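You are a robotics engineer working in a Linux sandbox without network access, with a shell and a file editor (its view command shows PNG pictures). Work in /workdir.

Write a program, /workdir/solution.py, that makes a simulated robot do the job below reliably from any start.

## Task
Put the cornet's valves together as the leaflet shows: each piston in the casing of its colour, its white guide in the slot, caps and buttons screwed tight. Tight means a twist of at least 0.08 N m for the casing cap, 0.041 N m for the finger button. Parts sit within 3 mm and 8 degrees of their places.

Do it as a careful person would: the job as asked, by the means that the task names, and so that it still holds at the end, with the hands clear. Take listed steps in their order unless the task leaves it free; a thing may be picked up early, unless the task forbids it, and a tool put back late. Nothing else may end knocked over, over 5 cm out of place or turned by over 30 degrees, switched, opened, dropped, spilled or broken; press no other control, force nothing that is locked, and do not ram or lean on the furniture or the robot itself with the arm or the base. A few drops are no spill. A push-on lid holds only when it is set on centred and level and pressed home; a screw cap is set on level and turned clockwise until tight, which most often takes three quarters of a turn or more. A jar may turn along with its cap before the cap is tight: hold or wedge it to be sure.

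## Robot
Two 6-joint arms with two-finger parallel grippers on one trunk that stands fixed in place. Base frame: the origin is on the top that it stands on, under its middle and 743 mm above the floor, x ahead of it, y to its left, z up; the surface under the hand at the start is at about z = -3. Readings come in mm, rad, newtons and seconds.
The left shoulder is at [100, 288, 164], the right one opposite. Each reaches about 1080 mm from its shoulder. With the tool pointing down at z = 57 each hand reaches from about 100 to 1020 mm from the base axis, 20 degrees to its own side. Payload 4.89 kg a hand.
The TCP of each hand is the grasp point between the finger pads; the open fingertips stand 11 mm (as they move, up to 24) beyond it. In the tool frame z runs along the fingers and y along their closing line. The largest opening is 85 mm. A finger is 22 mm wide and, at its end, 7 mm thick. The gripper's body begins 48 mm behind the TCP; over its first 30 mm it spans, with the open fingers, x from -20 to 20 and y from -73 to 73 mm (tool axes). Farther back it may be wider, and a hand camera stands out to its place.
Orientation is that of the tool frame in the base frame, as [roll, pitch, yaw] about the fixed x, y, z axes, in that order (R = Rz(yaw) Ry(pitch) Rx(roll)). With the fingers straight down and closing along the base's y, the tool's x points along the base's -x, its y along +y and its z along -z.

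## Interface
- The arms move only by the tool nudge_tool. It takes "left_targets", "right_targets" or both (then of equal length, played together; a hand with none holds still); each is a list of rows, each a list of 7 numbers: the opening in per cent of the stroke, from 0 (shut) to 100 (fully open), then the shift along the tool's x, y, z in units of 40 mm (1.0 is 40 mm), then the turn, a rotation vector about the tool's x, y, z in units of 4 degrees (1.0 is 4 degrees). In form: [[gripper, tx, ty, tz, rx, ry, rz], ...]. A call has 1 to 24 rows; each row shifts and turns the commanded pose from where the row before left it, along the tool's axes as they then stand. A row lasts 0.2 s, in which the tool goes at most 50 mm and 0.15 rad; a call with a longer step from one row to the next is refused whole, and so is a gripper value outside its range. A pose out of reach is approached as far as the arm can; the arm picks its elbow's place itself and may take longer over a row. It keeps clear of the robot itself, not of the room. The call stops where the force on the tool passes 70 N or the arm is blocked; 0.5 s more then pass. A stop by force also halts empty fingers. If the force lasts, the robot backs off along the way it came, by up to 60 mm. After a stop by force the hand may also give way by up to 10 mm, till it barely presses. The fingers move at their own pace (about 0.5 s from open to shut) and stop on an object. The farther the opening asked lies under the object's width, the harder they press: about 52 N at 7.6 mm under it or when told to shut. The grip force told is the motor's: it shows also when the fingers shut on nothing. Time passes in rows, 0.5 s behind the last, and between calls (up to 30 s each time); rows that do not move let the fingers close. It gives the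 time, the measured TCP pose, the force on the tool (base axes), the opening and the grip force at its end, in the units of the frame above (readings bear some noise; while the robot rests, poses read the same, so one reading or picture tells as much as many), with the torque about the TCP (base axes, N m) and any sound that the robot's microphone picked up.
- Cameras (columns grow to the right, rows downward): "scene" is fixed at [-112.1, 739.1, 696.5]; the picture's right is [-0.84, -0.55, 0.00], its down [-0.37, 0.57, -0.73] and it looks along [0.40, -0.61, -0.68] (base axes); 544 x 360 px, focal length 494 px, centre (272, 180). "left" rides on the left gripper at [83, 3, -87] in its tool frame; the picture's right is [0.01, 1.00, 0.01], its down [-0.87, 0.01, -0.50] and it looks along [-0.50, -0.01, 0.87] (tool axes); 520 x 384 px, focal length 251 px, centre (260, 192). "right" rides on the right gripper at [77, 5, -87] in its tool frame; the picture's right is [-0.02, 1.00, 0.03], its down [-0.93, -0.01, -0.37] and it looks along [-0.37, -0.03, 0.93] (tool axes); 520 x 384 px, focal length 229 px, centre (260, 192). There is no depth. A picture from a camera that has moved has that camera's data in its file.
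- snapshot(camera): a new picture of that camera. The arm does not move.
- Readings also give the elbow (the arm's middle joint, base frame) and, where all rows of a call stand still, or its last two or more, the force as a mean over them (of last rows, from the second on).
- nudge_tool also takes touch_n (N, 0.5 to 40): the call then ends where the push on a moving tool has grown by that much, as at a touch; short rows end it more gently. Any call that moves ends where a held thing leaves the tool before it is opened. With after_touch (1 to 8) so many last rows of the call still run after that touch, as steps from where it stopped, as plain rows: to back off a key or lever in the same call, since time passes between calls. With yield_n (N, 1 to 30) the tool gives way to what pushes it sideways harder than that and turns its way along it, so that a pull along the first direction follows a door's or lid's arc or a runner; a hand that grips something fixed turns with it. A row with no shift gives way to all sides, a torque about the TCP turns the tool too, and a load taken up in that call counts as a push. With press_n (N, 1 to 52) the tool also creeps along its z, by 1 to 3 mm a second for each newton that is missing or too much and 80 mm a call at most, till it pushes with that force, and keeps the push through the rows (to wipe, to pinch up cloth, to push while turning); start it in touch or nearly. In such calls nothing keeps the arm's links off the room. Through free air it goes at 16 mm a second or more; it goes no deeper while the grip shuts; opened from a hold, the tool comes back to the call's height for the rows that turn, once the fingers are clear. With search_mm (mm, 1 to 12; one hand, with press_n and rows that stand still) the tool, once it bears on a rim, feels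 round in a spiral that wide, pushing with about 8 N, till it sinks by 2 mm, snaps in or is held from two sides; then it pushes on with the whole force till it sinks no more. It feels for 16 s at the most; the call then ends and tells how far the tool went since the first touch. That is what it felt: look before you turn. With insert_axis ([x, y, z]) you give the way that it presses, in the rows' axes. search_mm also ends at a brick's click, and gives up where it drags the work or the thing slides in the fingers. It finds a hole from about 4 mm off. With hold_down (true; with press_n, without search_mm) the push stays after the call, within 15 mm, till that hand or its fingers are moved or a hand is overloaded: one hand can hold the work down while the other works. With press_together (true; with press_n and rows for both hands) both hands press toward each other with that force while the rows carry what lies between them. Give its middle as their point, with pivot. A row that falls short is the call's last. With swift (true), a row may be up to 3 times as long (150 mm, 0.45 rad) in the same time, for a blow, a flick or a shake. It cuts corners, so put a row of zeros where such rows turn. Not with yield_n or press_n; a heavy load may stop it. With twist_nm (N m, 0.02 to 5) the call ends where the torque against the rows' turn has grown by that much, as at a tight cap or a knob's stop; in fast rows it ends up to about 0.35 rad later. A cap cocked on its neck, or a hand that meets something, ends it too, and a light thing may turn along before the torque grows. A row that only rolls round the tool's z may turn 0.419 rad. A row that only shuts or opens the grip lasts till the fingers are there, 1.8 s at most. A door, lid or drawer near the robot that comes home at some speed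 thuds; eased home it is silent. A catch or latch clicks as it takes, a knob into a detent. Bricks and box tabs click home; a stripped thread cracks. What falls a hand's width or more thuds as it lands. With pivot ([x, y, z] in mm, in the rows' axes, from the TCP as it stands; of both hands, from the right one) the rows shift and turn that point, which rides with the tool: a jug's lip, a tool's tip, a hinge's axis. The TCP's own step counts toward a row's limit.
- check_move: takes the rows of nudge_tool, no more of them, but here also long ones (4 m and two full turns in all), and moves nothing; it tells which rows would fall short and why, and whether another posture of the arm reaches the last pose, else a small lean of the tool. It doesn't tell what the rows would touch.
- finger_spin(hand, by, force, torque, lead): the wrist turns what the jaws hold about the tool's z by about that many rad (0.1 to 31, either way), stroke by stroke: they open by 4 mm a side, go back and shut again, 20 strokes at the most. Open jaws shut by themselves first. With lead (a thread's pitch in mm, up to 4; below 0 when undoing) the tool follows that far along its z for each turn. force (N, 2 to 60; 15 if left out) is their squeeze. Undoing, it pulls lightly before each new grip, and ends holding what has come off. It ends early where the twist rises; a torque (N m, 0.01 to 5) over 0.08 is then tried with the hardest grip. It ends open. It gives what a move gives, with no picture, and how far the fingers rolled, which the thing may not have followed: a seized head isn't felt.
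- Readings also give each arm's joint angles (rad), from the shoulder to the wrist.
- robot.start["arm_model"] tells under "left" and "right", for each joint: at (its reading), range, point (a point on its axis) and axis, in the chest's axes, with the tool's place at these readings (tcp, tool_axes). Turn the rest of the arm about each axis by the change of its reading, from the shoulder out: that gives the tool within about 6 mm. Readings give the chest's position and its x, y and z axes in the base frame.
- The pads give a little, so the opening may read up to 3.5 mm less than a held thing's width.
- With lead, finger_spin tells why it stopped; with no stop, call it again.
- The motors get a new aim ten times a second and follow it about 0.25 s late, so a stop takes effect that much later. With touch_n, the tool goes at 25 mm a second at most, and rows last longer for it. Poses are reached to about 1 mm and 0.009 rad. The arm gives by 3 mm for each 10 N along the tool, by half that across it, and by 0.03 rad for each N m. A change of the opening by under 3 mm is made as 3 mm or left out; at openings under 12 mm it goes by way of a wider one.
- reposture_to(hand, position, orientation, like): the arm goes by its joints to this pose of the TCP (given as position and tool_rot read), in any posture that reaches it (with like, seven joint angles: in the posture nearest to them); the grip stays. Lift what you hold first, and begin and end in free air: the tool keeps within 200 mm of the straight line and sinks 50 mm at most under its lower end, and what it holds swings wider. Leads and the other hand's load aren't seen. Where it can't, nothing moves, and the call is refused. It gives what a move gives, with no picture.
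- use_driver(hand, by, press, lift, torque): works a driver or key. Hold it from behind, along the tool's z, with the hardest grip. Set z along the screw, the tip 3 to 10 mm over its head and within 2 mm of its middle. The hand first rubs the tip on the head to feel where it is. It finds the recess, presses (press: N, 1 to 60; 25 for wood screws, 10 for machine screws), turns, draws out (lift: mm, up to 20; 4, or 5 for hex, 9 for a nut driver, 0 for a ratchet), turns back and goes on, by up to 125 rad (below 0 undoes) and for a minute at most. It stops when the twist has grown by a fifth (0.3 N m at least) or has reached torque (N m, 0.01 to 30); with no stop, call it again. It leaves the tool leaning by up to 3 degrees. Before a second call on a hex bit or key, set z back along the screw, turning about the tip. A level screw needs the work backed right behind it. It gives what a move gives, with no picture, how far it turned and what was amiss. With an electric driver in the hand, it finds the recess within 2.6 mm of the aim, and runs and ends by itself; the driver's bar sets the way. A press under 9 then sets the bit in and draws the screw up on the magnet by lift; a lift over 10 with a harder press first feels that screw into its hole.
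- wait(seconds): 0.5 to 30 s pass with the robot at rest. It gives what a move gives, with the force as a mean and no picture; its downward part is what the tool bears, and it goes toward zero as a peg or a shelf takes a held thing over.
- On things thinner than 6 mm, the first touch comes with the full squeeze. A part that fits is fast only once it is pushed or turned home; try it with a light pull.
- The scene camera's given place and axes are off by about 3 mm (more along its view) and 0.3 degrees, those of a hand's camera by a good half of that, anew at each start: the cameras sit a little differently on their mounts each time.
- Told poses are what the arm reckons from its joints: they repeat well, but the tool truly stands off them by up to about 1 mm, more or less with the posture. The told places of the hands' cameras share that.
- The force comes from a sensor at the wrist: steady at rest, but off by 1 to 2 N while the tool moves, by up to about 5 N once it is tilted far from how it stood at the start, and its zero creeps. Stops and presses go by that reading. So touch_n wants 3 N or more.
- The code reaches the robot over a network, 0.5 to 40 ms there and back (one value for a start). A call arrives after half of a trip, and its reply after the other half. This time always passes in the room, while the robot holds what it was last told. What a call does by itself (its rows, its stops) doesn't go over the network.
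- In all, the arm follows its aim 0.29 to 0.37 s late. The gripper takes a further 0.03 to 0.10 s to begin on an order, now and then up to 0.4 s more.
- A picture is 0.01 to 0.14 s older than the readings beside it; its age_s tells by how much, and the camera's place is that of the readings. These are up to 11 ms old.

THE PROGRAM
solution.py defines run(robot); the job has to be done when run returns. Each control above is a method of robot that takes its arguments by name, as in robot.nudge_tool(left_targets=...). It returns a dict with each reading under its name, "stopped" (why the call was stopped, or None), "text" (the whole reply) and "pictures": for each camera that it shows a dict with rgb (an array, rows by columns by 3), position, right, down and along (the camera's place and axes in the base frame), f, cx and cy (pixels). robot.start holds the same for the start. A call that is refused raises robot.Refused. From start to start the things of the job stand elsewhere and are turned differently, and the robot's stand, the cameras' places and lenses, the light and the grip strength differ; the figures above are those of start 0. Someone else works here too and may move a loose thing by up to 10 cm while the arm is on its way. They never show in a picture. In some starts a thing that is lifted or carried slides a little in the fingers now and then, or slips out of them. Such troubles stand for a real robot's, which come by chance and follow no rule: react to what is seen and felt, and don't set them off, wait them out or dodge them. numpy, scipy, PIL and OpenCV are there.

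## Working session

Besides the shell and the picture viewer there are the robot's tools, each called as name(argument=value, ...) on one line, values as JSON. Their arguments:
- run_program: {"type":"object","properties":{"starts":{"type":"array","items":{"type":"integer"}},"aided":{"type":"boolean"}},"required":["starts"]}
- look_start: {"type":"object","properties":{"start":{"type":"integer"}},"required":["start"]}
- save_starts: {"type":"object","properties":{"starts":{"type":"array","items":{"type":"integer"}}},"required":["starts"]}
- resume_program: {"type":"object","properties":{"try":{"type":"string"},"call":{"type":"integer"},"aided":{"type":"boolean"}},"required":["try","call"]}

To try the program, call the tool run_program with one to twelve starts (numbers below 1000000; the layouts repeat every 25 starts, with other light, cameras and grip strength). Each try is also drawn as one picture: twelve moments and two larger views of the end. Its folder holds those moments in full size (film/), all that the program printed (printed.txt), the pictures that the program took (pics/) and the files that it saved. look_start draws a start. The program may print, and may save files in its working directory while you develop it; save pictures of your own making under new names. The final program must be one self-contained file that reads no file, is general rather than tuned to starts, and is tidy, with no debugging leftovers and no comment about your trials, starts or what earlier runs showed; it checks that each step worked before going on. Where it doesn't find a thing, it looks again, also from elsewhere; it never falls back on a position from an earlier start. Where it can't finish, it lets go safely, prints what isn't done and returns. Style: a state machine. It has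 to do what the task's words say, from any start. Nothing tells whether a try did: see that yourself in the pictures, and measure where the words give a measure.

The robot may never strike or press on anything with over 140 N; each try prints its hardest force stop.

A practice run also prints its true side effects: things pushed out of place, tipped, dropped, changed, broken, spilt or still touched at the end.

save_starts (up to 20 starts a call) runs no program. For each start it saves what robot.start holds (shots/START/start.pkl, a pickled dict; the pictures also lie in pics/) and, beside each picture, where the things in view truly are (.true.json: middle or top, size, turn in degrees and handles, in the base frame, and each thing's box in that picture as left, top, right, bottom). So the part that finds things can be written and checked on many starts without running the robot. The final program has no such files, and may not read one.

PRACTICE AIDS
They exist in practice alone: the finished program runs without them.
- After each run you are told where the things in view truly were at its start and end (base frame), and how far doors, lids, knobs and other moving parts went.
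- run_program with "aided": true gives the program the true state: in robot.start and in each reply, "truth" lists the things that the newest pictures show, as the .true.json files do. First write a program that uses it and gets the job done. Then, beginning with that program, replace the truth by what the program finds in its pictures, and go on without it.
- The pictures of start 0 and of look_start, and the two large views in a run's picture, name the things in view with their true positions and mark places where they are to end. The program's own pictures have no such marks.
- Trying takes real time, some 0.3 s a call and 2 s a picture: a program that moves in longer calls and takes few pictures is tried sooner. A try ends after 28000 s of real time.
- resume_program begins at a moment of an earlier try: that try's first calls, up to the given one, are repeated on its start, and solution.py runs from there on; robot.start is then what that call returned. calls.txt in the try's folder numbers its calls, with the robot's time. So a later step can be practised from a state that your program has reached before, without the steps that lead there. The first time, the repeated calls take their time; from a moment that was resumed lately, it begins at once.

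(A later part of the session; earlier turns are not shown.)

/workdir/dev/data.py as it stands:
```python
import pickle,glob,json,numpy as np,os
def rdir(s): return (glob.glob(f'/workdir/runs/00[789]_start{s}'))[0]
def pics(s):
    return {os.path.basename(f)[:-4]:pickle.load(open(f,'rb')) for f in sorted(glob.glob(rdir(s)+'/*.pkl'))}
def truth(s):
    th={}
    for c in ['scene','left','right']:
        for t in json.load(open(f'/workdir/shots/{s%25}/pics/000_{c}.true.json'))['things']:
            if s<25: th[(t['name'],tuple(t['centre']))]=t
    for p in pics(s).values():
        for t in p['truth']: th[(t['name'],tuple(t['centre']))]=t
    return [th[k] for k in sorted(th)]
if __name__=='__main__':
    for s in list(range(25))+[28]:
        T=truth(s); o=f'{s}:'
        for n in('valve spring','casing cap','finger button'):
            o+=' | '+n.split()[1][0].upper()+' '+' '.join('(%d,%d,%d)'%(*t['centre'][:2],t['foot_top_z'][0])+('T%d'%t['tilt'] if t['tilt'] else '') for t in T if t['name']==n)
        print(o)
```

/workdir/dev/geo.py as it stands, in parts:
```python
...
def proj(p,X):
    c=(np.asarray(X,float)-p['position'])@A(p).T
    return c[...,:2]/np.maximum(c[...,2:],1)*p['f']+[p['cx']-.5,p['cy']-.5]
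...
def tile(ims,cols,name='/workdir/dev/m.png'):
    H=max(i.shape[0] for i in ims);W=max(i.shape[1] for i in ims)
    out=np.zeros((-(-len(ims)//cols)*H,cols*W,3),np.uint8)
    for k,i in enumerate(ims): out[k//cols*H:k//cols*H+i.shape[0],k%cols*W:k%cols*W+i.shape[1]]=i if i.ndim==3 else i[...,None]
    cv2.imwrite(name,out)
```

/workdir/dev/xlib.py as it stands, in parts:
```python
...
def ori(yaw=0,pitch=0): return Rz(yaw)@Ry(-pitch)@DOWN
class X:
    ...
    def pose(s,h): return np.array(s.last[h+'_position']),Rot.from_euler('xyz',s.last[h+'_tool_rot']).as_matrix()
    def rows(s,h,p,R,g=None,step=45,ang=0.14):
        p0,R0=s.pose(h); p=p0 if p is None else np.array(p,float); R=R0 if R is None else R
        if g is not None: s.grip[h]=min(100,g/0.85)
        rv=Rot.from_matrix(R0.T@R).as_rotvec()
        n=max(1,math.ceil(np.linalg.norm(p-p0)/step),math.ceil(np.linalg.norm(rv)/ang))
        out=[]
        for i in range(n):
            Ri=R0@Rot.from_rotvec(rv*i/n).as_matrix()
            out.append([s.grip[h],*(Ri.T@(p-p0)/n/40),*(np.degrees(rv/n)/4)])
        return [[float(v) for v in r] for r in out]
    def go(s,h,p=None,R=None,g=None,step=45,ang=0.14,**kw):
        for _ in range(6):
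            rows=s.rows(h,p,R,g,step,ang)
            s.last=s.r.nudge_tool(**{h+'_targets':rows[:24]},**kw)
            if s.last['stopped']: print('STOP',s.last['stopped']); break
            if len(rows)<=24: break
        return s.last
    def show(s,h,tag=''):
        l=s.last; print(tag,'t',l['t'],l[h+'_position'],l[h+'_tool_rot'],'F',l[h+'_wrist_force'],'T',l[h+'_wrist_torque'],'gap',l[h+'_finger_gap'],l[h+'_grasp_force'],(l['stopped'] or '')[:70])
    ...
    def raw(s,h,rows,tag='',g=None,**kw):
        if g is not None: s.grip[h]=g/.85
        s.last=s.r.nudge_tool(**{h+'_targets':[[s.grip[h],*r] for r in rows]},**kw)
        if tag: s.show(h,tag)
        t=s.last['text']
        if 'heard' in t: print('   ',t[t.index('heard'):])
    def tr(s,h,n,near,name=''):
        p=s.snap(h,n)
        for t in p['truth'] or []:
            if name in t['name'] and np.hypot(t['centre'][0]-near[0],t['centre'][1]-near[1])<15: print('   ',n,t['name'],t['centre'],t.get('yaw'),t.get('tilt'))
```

```bash
cd /workdir && head -28 runs/017_start1/printed.txt
```

```text
y [ 0.2 -0.  -0. ] [0. 0. 0.] [ 0.869 -0.059  1.749  1.688  1.571 -0.698]
y [ 0.3 -0.  -0. ] [0. 0. 0.] [ 0.869 -0.059  1.749  1.688  1.571 -0.698]
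y [ 0.5 -0.  -0. ] [0. 0. 0.] [ 0.869 -0.059  1.749  1.688  1.571 -0.698]
y [ 0.7 -0.  -0. ] [0. 0. 0.] [ 0.869 -0.059  1.749  1.688  1.571 -0.698]
y [-0.  -0.1 -0. ] [0. 0. 0.] [ 0.871 -0.061  1.751  1.688  1.571 -0.696]
y [ 0.2 -0.2  0.1] [0. 0. 0.] [ 0.871 -0.061  1.751  1.688  1.571 -0.696]
y [ 0.4 -0.2  0.1] [0. 0. 0.] [ 0.871 -0.061  1.751  1.688  1.571 -0.696]
y [ 0.6 -0.2 -0. ] [0. 0. 0.] [ 0.871 -0.061  1.751  1.688  1.571 -0.696]
y [ 0.8 -0.2 -0. ] [0. 0. 0.] [ 0.871 -0.061  1.751  1.688  1.571 -0.696]
y [-0.2  0.3  1. ] [0. 0. 0.] [ 0.873 -0.061  1.749  1.686  1.571 -0.695]
y [0.1 0.3 0.9] [0. 0. 0.] [ 0.873 -0.061  1.749  1.686  1.571 -0.695]
y [0.3 0.3 0.9] [0. 0. 0.] [ 0.873 -0.061  1.749  1.686  1.571 -0.695]
y [0.5 0.3 0.9] [0. 0. 0.] [ 0.873 -0.061  1.749  1.686  1.571 -0.695]
y [-0.3  0.4  0.8] [0. 0. 0.] [ 0.874 -0.063  1.751  1.686  1.571 -0.693]
y [-0.   0.3  0.8] [0. 0. 0.] [ 0.874 -0.063  1.751  1.686  1.571 -0.693]
y [0.2 0.3 0.8] [0. 0. 0.] [ 0.874 -0.063  1.751  1.686  1.571 -0.693]
z-20 [0.2 0.1 0.6] [0. 0. 0.] [ 0.874 -0.066  1.703  1.634  1.571 -0.693]
z20 [0.4 0.3 0.4] [0. 0. 0.] [ 0.874 -0.061  1.751  1.686  1.571 -0.693]
z-20 [0.3 0.2 0.3] [0. 0. 0.] [ 0.874 -0.066  1.703  1.635  1.571 -0.693]
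z20 [0.2 0.4 0.1] [0. 0. 0.] [ 0.874 -0.061  1.751  1.686  1.571 -0.693]
z-20 [0.4 0.2 0.4] [0. 0. 0.] [ 0.874 -0.066  1.703  1.635  1.571 -0.693]
z20 [0.2 0.4 0.3] [0. 0. 0.] [ 0.874 -0.061  1.751  1.686  1.571 -0.693]
z-20 [0.4 0.3 1.2] [0. 0. 0.] [ 0.874 -0.066  1.702  1.634  1.571 -0.693]
still [0.5 0.3 1. ] [0. 0. 0.] [ 0.874 -0.066  1.702  1.634  1.571 -0.693]
z20 [0.4 0.6 0.8] [0. 0. 0.] [ 0.874 -0.061  1.749  1.686  1.571 -0.693]
still [0.4 0.6 1. ] [0. 0. 0.] [ 0.874 -0.061  1.749  1.686  1.571 -0.693]
r [0.4 0.4 0.6] [ 2. -0. -0.] [ 0.84  -0.072  1.689  1.616  1.571 -0.728]
b [-0.   0.3  0.5] [-2.  0. -0.] [ 0.876 -0.061  1.751  1.686  1.573 -0.691]
```

```bash
cd /workdir
python - <<'EOF'
s=open('/workdir/dev/xlib.py').read()
s=s.replace("s.n=0\n","s.n=0; s.cmd={h:s.pose(h) for h in('left','right')}\n")
s=s.replace("p0,R0=s.pose(h); p=p0","p0,R0=s.cmd[h]; p=p0")
s=s.replace("""            if s.last['stopped']: print('STOP',s.last['stopped']); break""","""            s.track(h,[r[1:] for r in rows[:24]])
            if s.last['stopped']: break""")
s=s.replace("        if tag: s.show(h,tag)\n","        s.track(h,rows)\n        if 'press_n' in kw: s.cmd[h]=s.pose(h)\n        if tag: s.show(h,tag)\n")
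s+='''    def track(s,h,rows):
        p,R=s.cmd[h]
        for r in rows: p=p+R@np.array(r[:3])*40; R=R@Rot.from_rotvec(np.radians(r[3:])*4).as_matrix()
        s.cmd[h]=s.pose(h) if s.last['stopped'] else (p,R)
'''
open('/workdir/dev/xlib.py','w').write(s)
EOF
tail -1 runs/016_start1/calls.txt
cat > dev/e8.py <<'EOF'
def run(robot):
    x=X(robot); h='right'; Z=[0]*6
    Y=90-4.35; C=np.array([257,21.4,0])
    for d in ([0,0],[.6,0],[1.2,0],[-.6,0],[-1.2,0],[0,.6],[0,1.2],[0,-.6],[0,-1.2],[1.2,0]):
        x.go(h,C+[*d,170],ori(Y),step=4); x.go(h,C+[*d,155],ori(Y),step=1,touch_n=5); x.show(h,str(d)); x.tr(h,'a',C,'cap')
    x.raw(h,[Z]*2,'open',g=33); x.tr(h,'b',C)
EOF
cat dev/xlib.py dev/e8.py > solution.py
```

```text
103 121.2 s snapshot
```

resume_program(try="016_start1", call=103, aided=true)

```text
start 1: the program ran to its end; ended at 164 s after 32 calls; force stops 0; side effects: the hand isn't clear of cornet cap3; picture: runs/018_start1/film.png
truly, at the start (base frame, mm): valve spring middle [171.0, 16.0, 13.0], turned -179.0 degrees; red piston middle [319.0, 298.0, 57.0], turned -59.0 degrees; valve spring middle [347.0, -32.0, 13.0], turned -81.0 degrees; green piston middle [260.0, 303.0, 57.0], turned -144.0 degrees; valve spring middle [141.0, -39.0, 13.0], turned -102.0 degrees; blue piston middle [379.0, 293.0, 57.0], turned -74.0 degrees; casing cap middle [195.0, -252.0, 7.0], turned -129.0 degrees; finger button middle [255.0, -251.0, 10.0], turned 33.0 degrees; casing cap middle [269.0, -392.0, -1.0], turned 178.0 degrees; finger button middle [245.0, -301.0, 10.0], turned -29.0 degrees; casing cap middle [150.0, -127.0, -1.0], turned 86.0 degrees; finger button middle [421.0, -281.0, 2.0], turned 77.0 degrees; leaflet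 middle [542.0, 27.0, 127.0], turned -99.0 degrees
truly, at the end (base frame, mm): valve spring middle [171.0, 16.0, 13.0], turned -179.0 degrees; red piston middle [256.0, 22.0, 116.0], turned -96.0 degrees; valve spring middle [347.0, -32.0, 13.0], turned -81.0 degrees; green piston middle [260.0, 303.0, 57.0], turned -144.0 degrees; blue piston middle [379.0, 293.0, 57.0], turned -74.0 degrees; casing cap middle [195.0, -252.0, 7.0], turned -129.0 degrees; finger button middle [255.0, -251.0, 10.0], turned 33.0 degrees; casing cap middle [269.0, -392.0, -1.0], turned 178.0 degrees; finger button middle [245.0, -301.0, 10.0], turned -29.0 degrees; casing cap middle [257.0, 21.0, 139.0], turned 169.0 degrees; leaflet middle [542.0, 27.0, 127.0], turned -99.0 degrees
[0, 0] t 125.8 [257.1, 21.3, 157.4] [-3.14, 0.0, -1.649] F [-0.3, -0.7, -0.5] T [0.11, -0.05, 0.01] gap 27.2 0.1 stopped in row 15 (right hand): the force on the tool changed by as mu
    a casing cap [257.0, 21.0, 139.0] 171.0 0
[0.6, 0] t 131.1 [257.0, 21.6, 156.0] [-3.14, 0.0, -1.649] F [-0.6, -0.3, -0.4] T [0.06, -0.09, 0.02] gap 27.2 0.0 
    a casing cap [257.0, 21.0, 139.0] 171.0 0
[1.2, 0] t 134.5 [258.5, 21.5, 167.9] [-3.142, 0.0, -1.649] F [-0.5, 0.1, 0.4] T [0.03, -0.04, 0.01] gap 27.2 0.7 stopped in row 7 (right hand): the force on the tool changed by as muc
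    a casing cap [257.0, 21.0, 139.0] 171.0 0
[-0.6, 0] t 137.2 [256.5, 21.7, 167.3] [-3.14, 0.0, -1.64] F [-0.1, 0.1, 0.7] T [0.05, -0.02, 0.0] gap 27.2 0.1 stopped in row 6 (right hand): the force on the tool changed by as muc
    a casing cap [257.0, 21.0, 139.0] 171.0 0
[-1.2, 0] t 139.7 [255.0, 21.2, 168.1] [-3.14, 0.0, -1.649] F [-0.8, -0.3, 0.8] T [0.05, -0.1, -0.01] gap 27.2 0.0 stopped in row 6 (right hand): the force on the tool changed by as muc
    a casing cap [257.0, 21.0, 139.0] 169.0 0
[0, 0.6] t 144.2 [257.6, 21.9, 155.0] [3.133, 0.0, -1.649] F [-0.2, -0.8, -0.6] T [0.13, -0.02, 0.0] gap 27.2 0.0 
    a casing cap [257.0, 21.0, 139.0] 169.0 0
[0, 1.2] t 149.3 [257.5, 22.2, 155.3] [3.133, 0.0, -1.649] F [-0.2, 0.1, -0.2] T [0.0, -0.04, 0.0] gap 27.2 0.1 
    a casing cap [257.0, 21.0, 139.0] 169.0 0
[0, -0.6] t 154.4 [257.2, 20.2, 155.5] [3.134, 0.0, -1.649] F [-0.5, -0.3, -0.5] T [0.04, -0.08, 0.01] gap 27.2 0.2 
    a casing cap [257.0, 21.0, 139.0] 169.0 0
[0, -1.2] t 159.6 [257.2, 20.6, 155.7] [3.133, 0.0, -1.649] F [-0.2, -0.2, -0.2] T [0.05, -0.05, 0.02] gap 27.2 0.1 
    a casing cap [257.0, 21.0, 139.0] 169.0 0
[1.2, 0] t 163.0 [258.6, 21.5, 167.6] [3.133, 0.0, -1.649] F [-0.3, -0.8, 0.1] T [0.13, -0.03, 0.0] gap 27.2 0.0 stopped in row 7 (right hand): the force on the tool changed by as muc
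    a casing cap [257.0, 21.0, 139.0] 169.0 0
open t 164.2 [258.6, 21.5, 167.6] [3.133, 0.0, -1.649] F [-0.5, -0.7, -0.6] T [0.12, -0.08, 0.0] gap 33.3 0.1 
    b red piston [256.0, 22.0, 116.0] -96.0 0
    b casing cap [257.0, 21.0, 139.0] 169.0 0
```

```bash
cd /workdir && cat > dev/e8.py <<'EOF'
def run(robot):
    x=X(robot); h='right'; Z=[0]*6; x.grip[h]=24/.85
    Y=90-4.35; C=np.array([257,21.4,0])
    def sh(d):
        p,R=x.pose(h); print(d,np.round(p+R[:,2]*22-C,1),x.last['right_wrist_force'],x.last['right_finger_gap'],bool(x.last['stopped']),end='')
    for d in ([0,0],[.6,0],[1.2,0],[-.6,0],[-1.2,0],[0,.6],[0,1.2],[0,-.6],[0,-1.2]):
        x.go(h,C+[*d,170],ori(Y),step=4); x.go(h,C+[*d,155],ori(Y),step=1,touch_n=5); sh(d); x.tr(h,'a',C,'cap')
    x.raw(h,[Z]*2,'open',g=33); x.tr(h,'b',C)
    x.go(h,C+[0,0,230],ori(Y)); B=[421,-281]
    x.go(h,[*B,230],ori(Y),g=30); x.go(h,[*B,45],ori(Y)); x.go(h,[*B,25],ori(Y),step=5)
    x.raw(h,[Z],g=15);x.raw(h,[Z],g=30); x.go(h,[*B,25],ori(0),step=5); x.raw(h,[Z],g=15)
    x.go(h,[*B,240],ori(Y)); x.go(h,C+[0,0,215],ori(Y))
    for d in ([0,0],[.6,0],[1.2,0],[2,0],[-.6,0],[-1.2,0],[-2,0],[0,.6],[0,1.2],[0,2],[0,-.6],[0,-1.2],[0,-2]):
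        x.go(h,C+[*d,204],ori(Y),step=4); x.go(h,C+[*d,185],ori(Y),step=1,touch_n=4); sh(d); x.tr(h,'a',C,'button')
        x.go(h,x.cmd[h][0]+[0,0,8],ori(Y),step=4)
EOF
cat dev/xlib.py dev/e8.py > solution.py
```

```text
(no output)
```

resume_program(try="016_start1", call=103, aided=true)

```text
start 1: the program ran to its end; ended at 235 s after 91 calls; force stops 0; side effects: cornet button3 is still touched; picture: runs/019_start1/film.png
truly, at the start (base frame, mm): valve spring middle [171.0, 16.0, 13.0], turned -179.0 degrees; red piston middle [319.0, 298.0, 57.0], turned -59.0 degrees; valve spring middle [347.0, -32.0, 13.0], turned -81.0 degrees; green piston middle [260.0, 303.0, 57.0], turned -144.0 degrees; valve spring middle [141.0, -39.0, 13.0], turned -102.0 degrees; blue piston middle [379.0, 293.0, 57.0], turned -74.0 degrees; casing cap middle [195.0, -252.0, 7.0], turned -129.0 degrees; finger button middle [255.0, -251.0, 10.0], turned 33.0 degrees; casing cap middle [269.0, -392.0, -1.0], turned 178.0 degrees; finger button middle [245.0, -301.0, 10.0], turned -29.0 degrees; casing cap middle [150.0, -127.0, -1.0], turned 86.0 degrees; finger button middle [421.0, -281.0, 2.0], turned 77.0 degrees; leaflet middle [542.0, 27.0, 127.0], turned -99.0 degrees
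truly, at the end (base frame, mm): valve spring middle [171.0, 16.0, 13.0], turned -179.0 degrees; red piston middle [256.0, 21.0, 120.0], turned -97.0 degrees; valve spring middle [347.0, -32.0, 13.0], turned -81.0 degrees; green piston middle [260.0, 303.0, 57.0], turned -144.0 degrees; blue piston middle [379.0, 293.0, 57.0], turned -74.0 degrees; casing cap middle [195.0, -252.0, 7.0], turned -129.0 degrees; finger button middle [255.0, -251.0, 10.0], turned 33.0 degrees; casing cap middle [269.0, -392.0, -1.0], turned 178.0 degrees; finger button middle [245.0, -301.0, 10.0], turned -29.0 degrees; casing cap middle [257.0, 21.0, 139.0], turned 170.0 degrees; finger button middle [257.0, 19.0, 185.0], turned 162.0 degrees; leaflet middle [542.0, 27.0, 127.0], turned -99.0 degrees
-2.000e-01  1.378e+02] [0.0, -0.2, 0.2] 27.2 True    a casing cap [257.0, 21.0, 139.0] 171.0 0
[0.6, 0] [ 3.000e-01 -1.000e-01  1.378e+02] [-1.4, -2.0, 1.0] 27.2 True    a casing cap [257.0, 21.0, 139.0] 171.0 0
[1.2, 0] [  1.3   0.6 142.6] [-0.5, -0.5, 0.1] 26.9 True    a casing cap [258.0, 22.0, 144.0] 170.0 0
[-0.6, 0] [  0.2  -0.3 138. ] [0.3, 0.1, 0.0] 26.9 True    a casing cap [257.0, 21.0, 139.0] 171.0 0
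[-1.2, 0] [ -0.9  -0.3 142.7] [0.1, -0.6, -0.9] 26.9 True    a casing cap [256.0, 21.0, 144.0] 170.0 0
[0, 0.6] [ -0.2   1.1 142.6] [0.1, -0.2, -0.6] 26.9 True    a casing cap [257.0, 22.0, 144.0] 170.0 0
[0, 1.2] [ -0.4   0.9 142.7] [0.2, 0.1, 0.3] 26.9 True    a casing cap [256.0, 22.0, 144.0] 171.0 0
[0, -0.6] [  0.2  -0.3 138.2] [1.5, -0.8, -1.7] 26.9 True    a casing cap [257.0, 21.0, 139.0] 170.0 0
[0, -1.2] [  0.2  -0.4 138.3] [2.3, 0.4, 0.6] 26.9 True    a casing cap [257.0, 21.0, 139.0] 170.0 0
open t 158.0 [255.7, 20.2, 160.4] [-3.136, 0.002, -1.649] F [-0.7, -0.9, 0.0] T [0.13, -0.11, 0.01] gap 33.3 0.0 
    b red piston [256.0, 21.0, 116.0] -96.0 0
    b casing cap [257.0, 21.0, 139.0] 170.0 0
[0, 0] [ -0.4  -0.5 170.2] [0.2, 0.0, 0.0] 17.9 True    a finger button [257.0, 21.0, 170.0] 162.0 1
[0.6, 0] [  0.2   0.2 172.8] [-0.4, -0.2, 0.0] 17.9 True    a finger button [257.0, 22.0, 173.0] 162.0 0
[1.2, 0] [  0.3  -0.4 174. ] [-1.0, -0.7, 0.4] 17.9 True    a finger button [257.0, 21.0, 174.0] 162.0 0
[2, 0] [  2.9   0.9 178.1] [-0.1, -1.0, -0.4] 17.9 True    a finger button [260.0, 22.0, 178.0] 162.0 0
[-0.6, 0] [ -0.4  -0.4 174.3] [-0.3, 0.1, 0.4] 17.9 True    a finger button [257.0, 21.0, 174.0] 162.0 0
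[-1.2, 0] [ -0.5  -0.3 174.4] [0.3, 0.0, 0.4] 17.9 True    a finger button [256.0, 21.0, 174.0] 162.0 0
[-2, 0] [ -2.5  -0.2 178.4] [-0.4, -0.2, -0.1] 17.9 True    a finger button [255.0, 22.0, 178.0] 162.0 1
[0, 0.6] [ -0.5  -0.3 172.6] [0.0, -0.3, -1.1] 17.9 True    a finger button [257.0, 21.0, 172.0] 162.0 1
[0, 1.2] [  0.    1.9 177.3] [-0.3, -0.2, -0.2] 17.9 True    a finger button [257.0, 24.0, 177.0] 162.0 1
[0, 2] [1.000e-01 2.100e+00 1.764e+02] [-0.4, 0.0, -0.9] 17.9 True    a finger button [257.0, 24.0, 176.0] 162.0 1
[0, -0.6] [ -0.2  -0.6 171.4] [-0.4, 0.4, -0.4] 17.9 True    a finger button [257.0, 21.0, 171.0] 162.0 0
[0, -1.2] [ -0.2  -0.9 173.9] [-0.2, 0.4, -1.0] 17.9 True    a finger button [257.0, 21.0, 174.0] 162.0 1
[0, -2] [  0.2  -1.6 176.4] [0.3, 0.9, -0.2] 17.9 True    a finger button [257.0, 20.0, 176.0] 162.0 1
```

```bash
cd /workdir
grep T dev/layouts.txt | grep -o -E "^[0-9]+:|[SCB] |\([-0-9,]+\)T[0-9]+" | tr '\n' ' '; tail -1 runs/015_start1/calls.txt
cat > dev/e9.py <<'EOF'
def run(robot):
    x=X(robot); h='right'; Z=[0]*6
    Y=90-4.35; C=np.array([257,21.4,0])
    x.go(h,C+[0,0,204],ori(Y),g=0,step=5)
    for z in range(202,190,-1):
        x.go(h,C+[0,0,z],ori(Y)); x.raw(h,[Z]*3); print(z,x.last['right_position'][2],x.last['right_wrist_force'][2],end=''); x.tr(h,'a',C,'piston'); print()
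        if x.last['right_wrist_force'][2]>22: break
    x.go(h,C+[0,0,230],ori(Y),g=40,step=5); x.tr(h,'a',C)
    import json; print(json.dumps(robot.start.get('arm_model',{}).get('right'))[:50])
EOF
cat dev/xlib.py dev/e9.py > solution.py
```

```text
2: S  C  B  (146,-167,-2)T90 3: S  C  B  (263,24,-6)T90 (317,-257,-7)T90 5: S  C  (348,-218,-10)T25 B  (438,-362,-8)T180 9: S  C  B  (284,-201,0)T90 12: S  C  B  (155,-236,-7)T180 14: S  C  (313,-237,-9)T24 B  (163,-262,-8)T180 15: S  C  B  (149,-148,-10)T180 21: S  C  B  (256,-210,-7)T180 22: S  C  (319,-268,-3)T25 B  23: S  C  B  (290,-264,-4)T90 24: S  (218,399,-10)T90 C  (188,-184,-9)T27 B  28: S  C  B  (278,-4,-4)T180 (316,-257,-7)T90 293 373.8 s snapshot
```

resume_program(try="015_start1", call=293, aided=true)

```text
start 1: the program ran to its end; ended at 403 s after 39 calls; force stops 0; side effects: none; picture: runs/020_start1/film.png
truly, at the start (base frame, mm): valve spring middle [171.0, 16.0, 13.0], turned -179.0 degrees; red piston middle [319.0, 298.0, 57.0], turned -59.0 degrees; valve spring middle [347.0, -32.0, 13.0], turned -81.0 degrees; green piston middle [260.0, 303.0, 57.0], turned -144.0 degrees; valve spring middle [141.0, -39.0, 13.0], turned -102.0 degrees; blue piston middle [379.0, 293.0, 57.0], turned -74.0 degrees; casing cap middle [195.0, -252.0, 7.0], turned -129.0 degrees; finger button middle [255.0, -251.0, 10.0], turned 33.0 degrees; casing cap middle [269.0, -392.0, -1.0], turned 178.0 degrees; finger button middle [245.0, -301.0, 10.0], turned -29.0 degrees; casing cap middle [150.0, -127.0, -1.0], turned 86.0 degrees; finger button middle [421.0, -281.0, 2.0], turned 77.0 degrees; leaflet middle [542.0, 27.0, 127.0], turned -99.0 degrees
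truly, at the end (base frame, mm): valve spring middle [171.0, 16.0, 13.0], turned -179.0 degrees; red piston middle [256.0, 21.0, 115.0], turned -99.0 degrees; valve spring middle [347.0, -32.0, 13.0], turned -81.0 degrees; green piston middle [260.0, 303.0, 57.0], turned -144.0 degrees; blue piston middle [379.0, 293.0, 57.0], turned -74.0 degrees; casing cap middle [195.0, -252.0, 7.0], turned -129.0 degrees; finger button middle [255.0, -251.0, 10.0], turned 33.0 degrees; casing cap middle [269.0, -392.0, -1.0], turned 178.0 degrees; finger button middle [245.0, -301.0, 10.0], turned -29.0 degrees; casing cap middle [257.0, 21.0, 138.0], turned 12.0 degrees; finger button middle [256.0, 21.0, 168.0], turned -61.0 degrees; leaflet middle [542.0, 27.0, 127.0], turned -99.0 degrees
202 202.5 -0.4    a red piston [256.0, 21.0, 115.0] -100.0 0

201 201.4 -0.2    a red piston [256.0, 21.0, 115.0] -100.0 0

200 200.3 -0.5    a red piston [256.0, 21.0, 115.0] -100.0 0

199 199.3 0.2    a red piston [256.0, 21.0, 115.0] -100.0 0

198 199.1 2.5    a red piston [256.0, 21.0, 115.0] -100.0 0

197 199.0 5.7    a red piston [256.0, 21.0, 115.0] -100.0 0

196 199.0 8.6    a red piston [256.0, 21.0, 115.0] -100.0 0

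195 199.0 10.7    a red piston [256.0, 21.0, 115.0] -100.0 0

194 199.0 13.0    a red piston [256.0, 21.0, 115.0] -100.0 0

193 199.0 15.4    a red piston [256.0, 21.0, 115.0] -100.0 0

192 199.0 17.7    a red piston [256.0, 21.0, 115.0] -100.0 0

191 198.9 20.4    a red piston [256.0, 21.0, 115.0] -100.0 0

    a red piston [256.0, 21.0, 115.0] -99.0 1
    a casing cap [257.0, 21.0, 138.0] 12.0 0
    a finger button [256.0, 21.0, 168.0] -61.0 1
{"at": [-0.27838, -0.04468, 0.0, 1.48283, 1.43815,
```

```bash
cd /workdir && cat dev/overlay.py dev/ba.py; python -c "
import pickle,json
d=pickle.load(open('shots/0/start.pkl','rb')); print(d.keys()); print(json.dumps(d['arm_model']['right']))"
```

```text
from geo import *
import itertools
TUBES=[[(-24,177,98,13),(-24,165,98,12),(-24,150,98,6.5),(-24,-118,98,5.8),(-24,-135,91,5.8),(-24,-142,72,5.8),(-24,-135,51,5.8),(-24,-118,44,5.8),(-24,-85,44,5.8),(0,-55,44,5.8),(0,-38,44,5.8)],
 [(0,-38,62,5.8),(0,-108,62,5.8),(0,-115,71,5.8),(0,-108,80,5.8),(0,-38,80,5.8)],
 [(0,38,62,5.8),(0,78,62,5.8),(0,85,71,5.8),(0,78,80,5.8),(0,38,80,5.8)],
 [(-10,0,60,5.5),(-32,0,60,5.5),(-39,0,68,5.5),(-32,0,77,5.5),(-10,0,77,5.5)],
 [(0,38,44,5.8),(0,58,44,5.8),(34,88,44,5.8),(34,112,44,6),(34,129,51,6),(34,136,72,6.2),(34,129,91,6.3),(34,112,98,6.5),(34,0,98,8.5),(34,-70,98,11.5),(34,-110,98,15.5),(34,-140,98,22),(34,-160,98,31),(34,-172,98,42),(34,-180,98,58)]]+[[(0,y,38,12),(0,y,133.6,12)] for y in(-27,0,27)]
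BOX=[((-60,-180,0),(60,180,11.5)),((-29,-45,11),(29,45,38)),((20,-128,11),(48,-112,85))]
RBOX=[((-93,-92,0),(93,37,7.5)),((-77,-16,7),(77,16,40))]
RT=[[(x,-60,7,4),(x,-60,17,4)] for x in(-55,0,55)]+[[(x,0,12,8.3),(x,0,58,8.3),(x,0,76,8.3),(x,0,76.1,2.3),(x,0,106,2.3)] for x in(-55,0,55)]
def draw(p,groups,crop,sc):
    im=cv2.resize(p['rgb'][:,:,::-1],None,fx=sc,fy=sc,interpolation=cv2.INTER_CUBIC); im=(255*(im/255.)**0.7).astype(np.uint8)
    for O,yaw,k,T,B in groups:
        c,s=np.cos(np.radians(yaw)),np.sin(np.radians(yaw)); M=k*np.array([[c,s,0],[-s,c,0],[0,0,1]])
        def pl(X,col): cv2.polylines(im,[np.round(((proj(p,O+np.array(X)@M)+.5)*sc-.5)*16).astype(np.int32)],False,col,1,cv2.LINE_AA,4)
        for t in T:
            t=np.array(t,float); pl(t[:,:3],(255,0,255)); g=np.gradient(t[:,:3],axis=0)
            for q,d in zip(t,g):
                d/=np.linalg.norm(d); a=np.cross(d,[.3,.5,.8]);a/=np.linalg.norm(a);b=np.cross(d,a); w=np.linspace(0,2*np.pi,25)[:,None]
                pl(q[:3]+q[3]*(np.cos(w)*a+np.sin(w)*b),(255,255,0))
        for lo,hi in B:
            C=list(itertools.product(*zip(lo,hi)))
            for a,b in itertools.combinations(C,2):
                if sum(x!=y for x,y in zip(a,b))==1: pl([a,b],(0,255,0))
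    return im[int(crop[1]*sc):,int(crop[0]*sc):][:480,:830]
r='/workdir/runs/'
G0=[(np.array([194.5,99.3,-3]),-6.6,1.085,TUBES,BOX)]
G1=[(np.array([254,-7.5,-6]),-4.3,1.075,TUBES,BOX),(np.array([319.3,298,-6]),-4.3,1.075,RT,RBOX)]
ims=[draw(L(r+'010_start1/r3.pkl'),G1,(50,20),2),draw(L(r+'010_start1/l1.pkl'),G1,(0,40),2),draw(L(r+'007_start0/r5.pkl'),G0,(10,150),2.8),draw(L(r+'010_start1/r0.pkl'),G1,(40,20),1.9),draw(L(r+'010_start1/l3.pkl'),G1,(70,0),2.1),draw(L(r+'010_start1/l4.pkl'),G1,(100,50),2.1)]
ims=[np.pad(i,((0,480-i.shape[0]),(0,830-i.shape[1]),(0,0))) for i in ims]
cv2.imwrite('m.png',np.vstack([np.hstack(ims[i:i+2]) for i in (0,2,4)]))
from geo import *
from data import *
from scipy.optimize import least_squares
from scipy.spatial.transform import Rotation as Rot
import sys,glob
def tracks(ps,O,eu,ev):
    u=np.arange(-205,205,1.);v=np.arange(-140,140,1.)
    X=O+u[None,:,None]*eu+v[:,None,None]*ev
    ims=[];oks=[]
    for p in ps:
        m=proj(p,X).astype(np.float32); g=np.log(cv2.cvtColor(p['rgb'],cv2.COLOR_RGB2GRAY).astype(np.float32)+10)
        im=cv2.remap(g,m[...,0],m[...,1],cv2.INTER_CUBIC); im=cv2.GaussianBlur(im,(0,0),1.2)-cv2.GaussianBlur(im,(0,0),5)
        ok=(m[...,0]>2)&(m[...,0]<517)&(m[...,1]>2)&((m[...,1]<215)|((abs(m[...,0]-260)<60)&(m[...,1]<330)))
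        ims.append(im);oks.append(cv2.erode(ok.astype(np.uint8),np.ones((37,37)),borderValue=0)>0)
    mean=sum(i*o for i,o in zip(ims,oks))/np.maximum(sum(oks),1)
    pts=cv2.goodFeaturesToTrack(mean.astype(np.float32),150,0.03,12,mask=(sum(oks)>1).astype(np.uint8),blockSize=9)[:,0].astype(int)
    obs=[]
    for x,y in pts:
        vs=[i for i in range(len(ps)) if oks[i][y,x]]; ref=min(vs,key=lambda i:np.linalg.norm(ps[i]['position']-X[y,x])); t=ims[ref][y-10:y+11,x-10:x+11]; o=[]
        for i in vs:
            c=cv2.matchTemplate(ims[i][y-18:y+19,x-18:x+19],t,cv2.TM_CCOEFF_NORMED); b,a=np.unravel_index(c.argmax(),c.shape)
            if c.max()<0.85 or not(0<a<16 and 0<b<16): continue
            g=np.array([c[b,a+1]-c[b,a-1],c[b+1,a]-c[b-1,a]])/2; hxy=(c[b+1,a+1]+c[b-1,a-1]-c[b+1,a-1]-c[b-1,a+1])/4
            d=-np.linalg.solve([[c[b,a+1]+c[b,a-1]-2*c[b,a],hxy],[hxy,c[b+1,a]+c[b-1,a]-2*c[b,a]]],g)
            o.append((i,proj(ps[i],X[y,x]+(a-8+d[0])*eu+(b-8+d[1])*ev)))
        if len(o)>1: obs.append(o)
    return obs
def ba(ps,obs,free):
    pi=np.array([j for j,o in enumerate(obs) for _ in o]); vi=np.array([i for o in obs for i,_ in o]); uv=np.array([u for o in obs for _,u in o])
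    As=np.array([A(p) for p in ps])[vi]; Ps=np.array([p['position'] for p in ps])[vi]; Rs=np.array([p['R'] for p in ps])[vi]; f=ps[0]['f']
    sig=np.array([2,2,2,.004,.004,.004,.02,.1,2,2])*free
    def res(w):
        q=w*sig
        n=(uv-[259.5,191.5]-q[8:10])/(f*(1+q[6])); n=n*(1+q[7]*(n**2).sum(1,keepdims=True))
        d=np.c_[n,np.ones(len(n))]@Rot.from_rotvec(q[3:6]).as_matrix().T; d=np.einsum('ni,nij->nj',d,As); d/=np.linalg.norm(d,axis=1,keepdims=True)
        C=Ps+Rs@q[:3]; Q=np.eye(3)-d[:,:,None]*d[:,None]
        M=np.zeros((len(obs),3,3));b=np.zeros((len(obs),3)); np.add.at(M,pi,Q);np.add.at(b,pi,np.einsum('nij,nj->ni',Q,C))
        X=np.linalg.solve(M,b[...,None])[...,0]; e=X[pi]-C
        return np.r_[(np.einsum('nij,nj->ni',Q,e)/np.linalg.norm(e,axis=1,keepdims=True)*f).ravel(),w*0.1]
    r=least_squares(res,np.zeros(10),loss='soft_l1',f_scale=0.2)
    return np.round(r.x*sig*[1,1,1,57.3,57.3,57.3,1,1,1,1],3),round(np.median(abs(res(np.zeros(10))))*1.48,3),round(np.median(abs(r.fun))*1.48,3),len(uv)
def leaf(s):
    t=[t for t in truth(s) if t['name']=='leaflet'][0]; a=np.radians(t['yaw']+90); ex=np.array([np.cos(a),np.sin(a),0]);ey=np.array([-np.sin(a),np.cos(a),0])
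    ev=ex*np.cos(np.radians(62))+np.array([0,0,np.sin(np.radians(62))]); return np.array(t['centre'])-27*ex,ey,ev
if __name__=='__main__':
    np.set_printoptions(suppress=True,linewidth=200)
    for s,ps in [(0,[L(f) for f in glob.glob('../runs/004_start0/[lt]*.pkl')+glob.glob('../runs/007_start0/r?.pkl')+glob.glob('../runs/005_start0/[kbc]?.pkl')])]+[(s,[p for n,p in pics(s).items() if n[0]==h]) for s in (0,1,2) for h in 'lr']:
        O,eu,ev=leaf(s)
        for it in range(2):
            obs=tracks(ps,O,eu,ev); X=np.array([tri([(ps[i],u) for i,u in o])[0] for o in obs]); n=np.cross(eu,ev)
            c=least_squares(lambda c:(X-O)@n-c[0]-c[1]*((X-O)@eu)-c[2]*((X-O)@ev),[0,0,0],loss='cauchy').x
            O=O+c[0]*n;eu=eu+c[1]*n;ev=ev+c[2]*n
        print(s,(O-leaf(s)[0]).round(1),np.degrees(np.arctan2(ev[2],np.hypot(*ev[:2]))).round(1))
        for free in ([1]*6+[0]*4,[1]*8+[0]*2,[1]*10): print('  ',*ba(ps,obs,np.array(free)))
dict_keys(['stopped', 'text', 't', 'left_position', 'left_tool_rot', 'left_wrist_force', 'left_wrist_torque', 'left_finger_gap', 'left_grasp_force', 'left_joint angles', 'left_elbow', 'right_position', 'right_tool_rot', 'right_wrist_force', 'right_wrist_torque', 'right_finger_gap', 'right_grasp_force', 'right_joint angles', 'right_elbow', 'chest position', 'chest axes', 'pictures', 'arm_model'])
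{"at": [0.58695, 0.2351, 0.0, 1.18857, 1.42436, 1.5694, 0.58748], "range": [[-2.96706, 2.96706], [-1.65806, 1.95477], [0.0, 0.0], [0.03491, 2.86234], [-1.15192, 4.76475], [-2.96706, 2.96706], [-3.05433, 3.05433]], "point": [[60.0, -420.0, 0.0], [-16.4, -305.1, 0.0], [-16.4, -305.1, 0.0], [138.6, -359.3, 413.3], [461.4, -144.6, 470.8], [391.1, -38.8, 470.8], [474.3, 16.7, 370.9]], "axis": [[0.0, 0.0, 1.0], [-0.5539, 0.8326, 0.0], [0.0, 0.0, 0.0], [-0.5539, 0.8326, 0.0], [0.5539, -0.8326, 0.0], [-0.8326, -0.5539, -0.0007], [-0.0001, 0.0015, -1.0]], "slides": [false, false, false, false, false, false, false], "tcp": [474.3, 16.9, 228.8], "tool_axes": [[-1.0, 0.0004, 0.0001], [0.0004, 1.0, 0.0015], [-0.0001, 0.0015, -1.0]]}
```

```bash
cd /workdir; cat > dev/t.py <<'EOF'
import sys; sys.path.insert(0,'dev')
from geo import *; from data import *
ims=[]
for s in range(25):
    p=pickle.load(open(f'shots/{s}/start.pkl','rb'))['pictures']['scene']; uv=proj(p,[[0,0,0],[0,0,600]]); 
    if (uv>0).all() and (uv<[544,360]).all(): print(s,p['position'].round(),uv.round().tolist()); ims.append((s,p))
out=[]
for s,p in ims[:2]+[(1,pics(1)['l5']),(1,pics(1)['r5'])]:
    im=cv2.resize(p['rgb'][:,:,::-1],None,fx=1.5,fy=1.5,interpolation=cv2.INTER_CUBIC); w=np.linspace(0,6.3,30)
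    for z in (0,100,200,300,400,500): cv2.polylines(im,[(proj(p,np.c_[50*np.cos(w),50*np.sin(w),z+0*w])*1.5).astype(np.int32)],False,(0,255,255))
    out.append(im)
tile(out,2)
EOF
python dev/t.py
```

```text
1 [ -89.   14. 1119.] [[274.0, 314.0], [277.0, 275.0]]
2 [-99.   2. 842.] [[273.0, 262.0], [277.0, 191.0]]
3 [-106.   12.  838.] [[284.0, 250.0], [311.0, 170.0]]
4 [ -50.  -84. 1118.] [[252.0, 252.0], [231.0, 227.0]]
5 [ -34. -172. 1141.] [[239.0, 266.0], [206.0, 225.0]]
7 [ -45.  -26. 1064.] [[262.0, 321.0], [251.0, 298.0]]
8 [-95. -14. 848.] [[263.0, 270.0], [245.0, 215.0]]
9 [ -61.   42. 1106.] [[283.0, 313.0], [295.0, 280.0]]
10 [-101.    1.  840.] [[272.0, 262.0], [274.0, 182.0]]
11 [-103.   -1.  839.] [[270.0, 253.0], [268.0, 171.0]]
12 [ -56.   38. 1046.] [[281.0, 303.0], [292.0, 271.0]]
13 [ -20. -109. 1054.] [[242.0, 283.0], [206.0, 250.0]]
15 [ -10.  -21. 1054.] [[265.0, 277.0], [256.0, 271.0]]
16 [  23. -306. 1014.] [[193.0, 260.0], [102.0, 153.0]]
18 [ -32.  -65. 1137.] [[257.0, 249.0], [242.0, 231.0]]
19 [-121.  159. 1430.] [[302.0, 287.0], [322.0, 242.0]]
20 [-106. 1234.  872.] [[373.0, 210.0], [402.0, 3.0]]
21 [-97.  -7. 844.] [[267.0, 259.0], [257.0, 202.0]]
22 [-284. 1485.  679.] [[320.0, 234.0], [326.0, 47.0]]
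```

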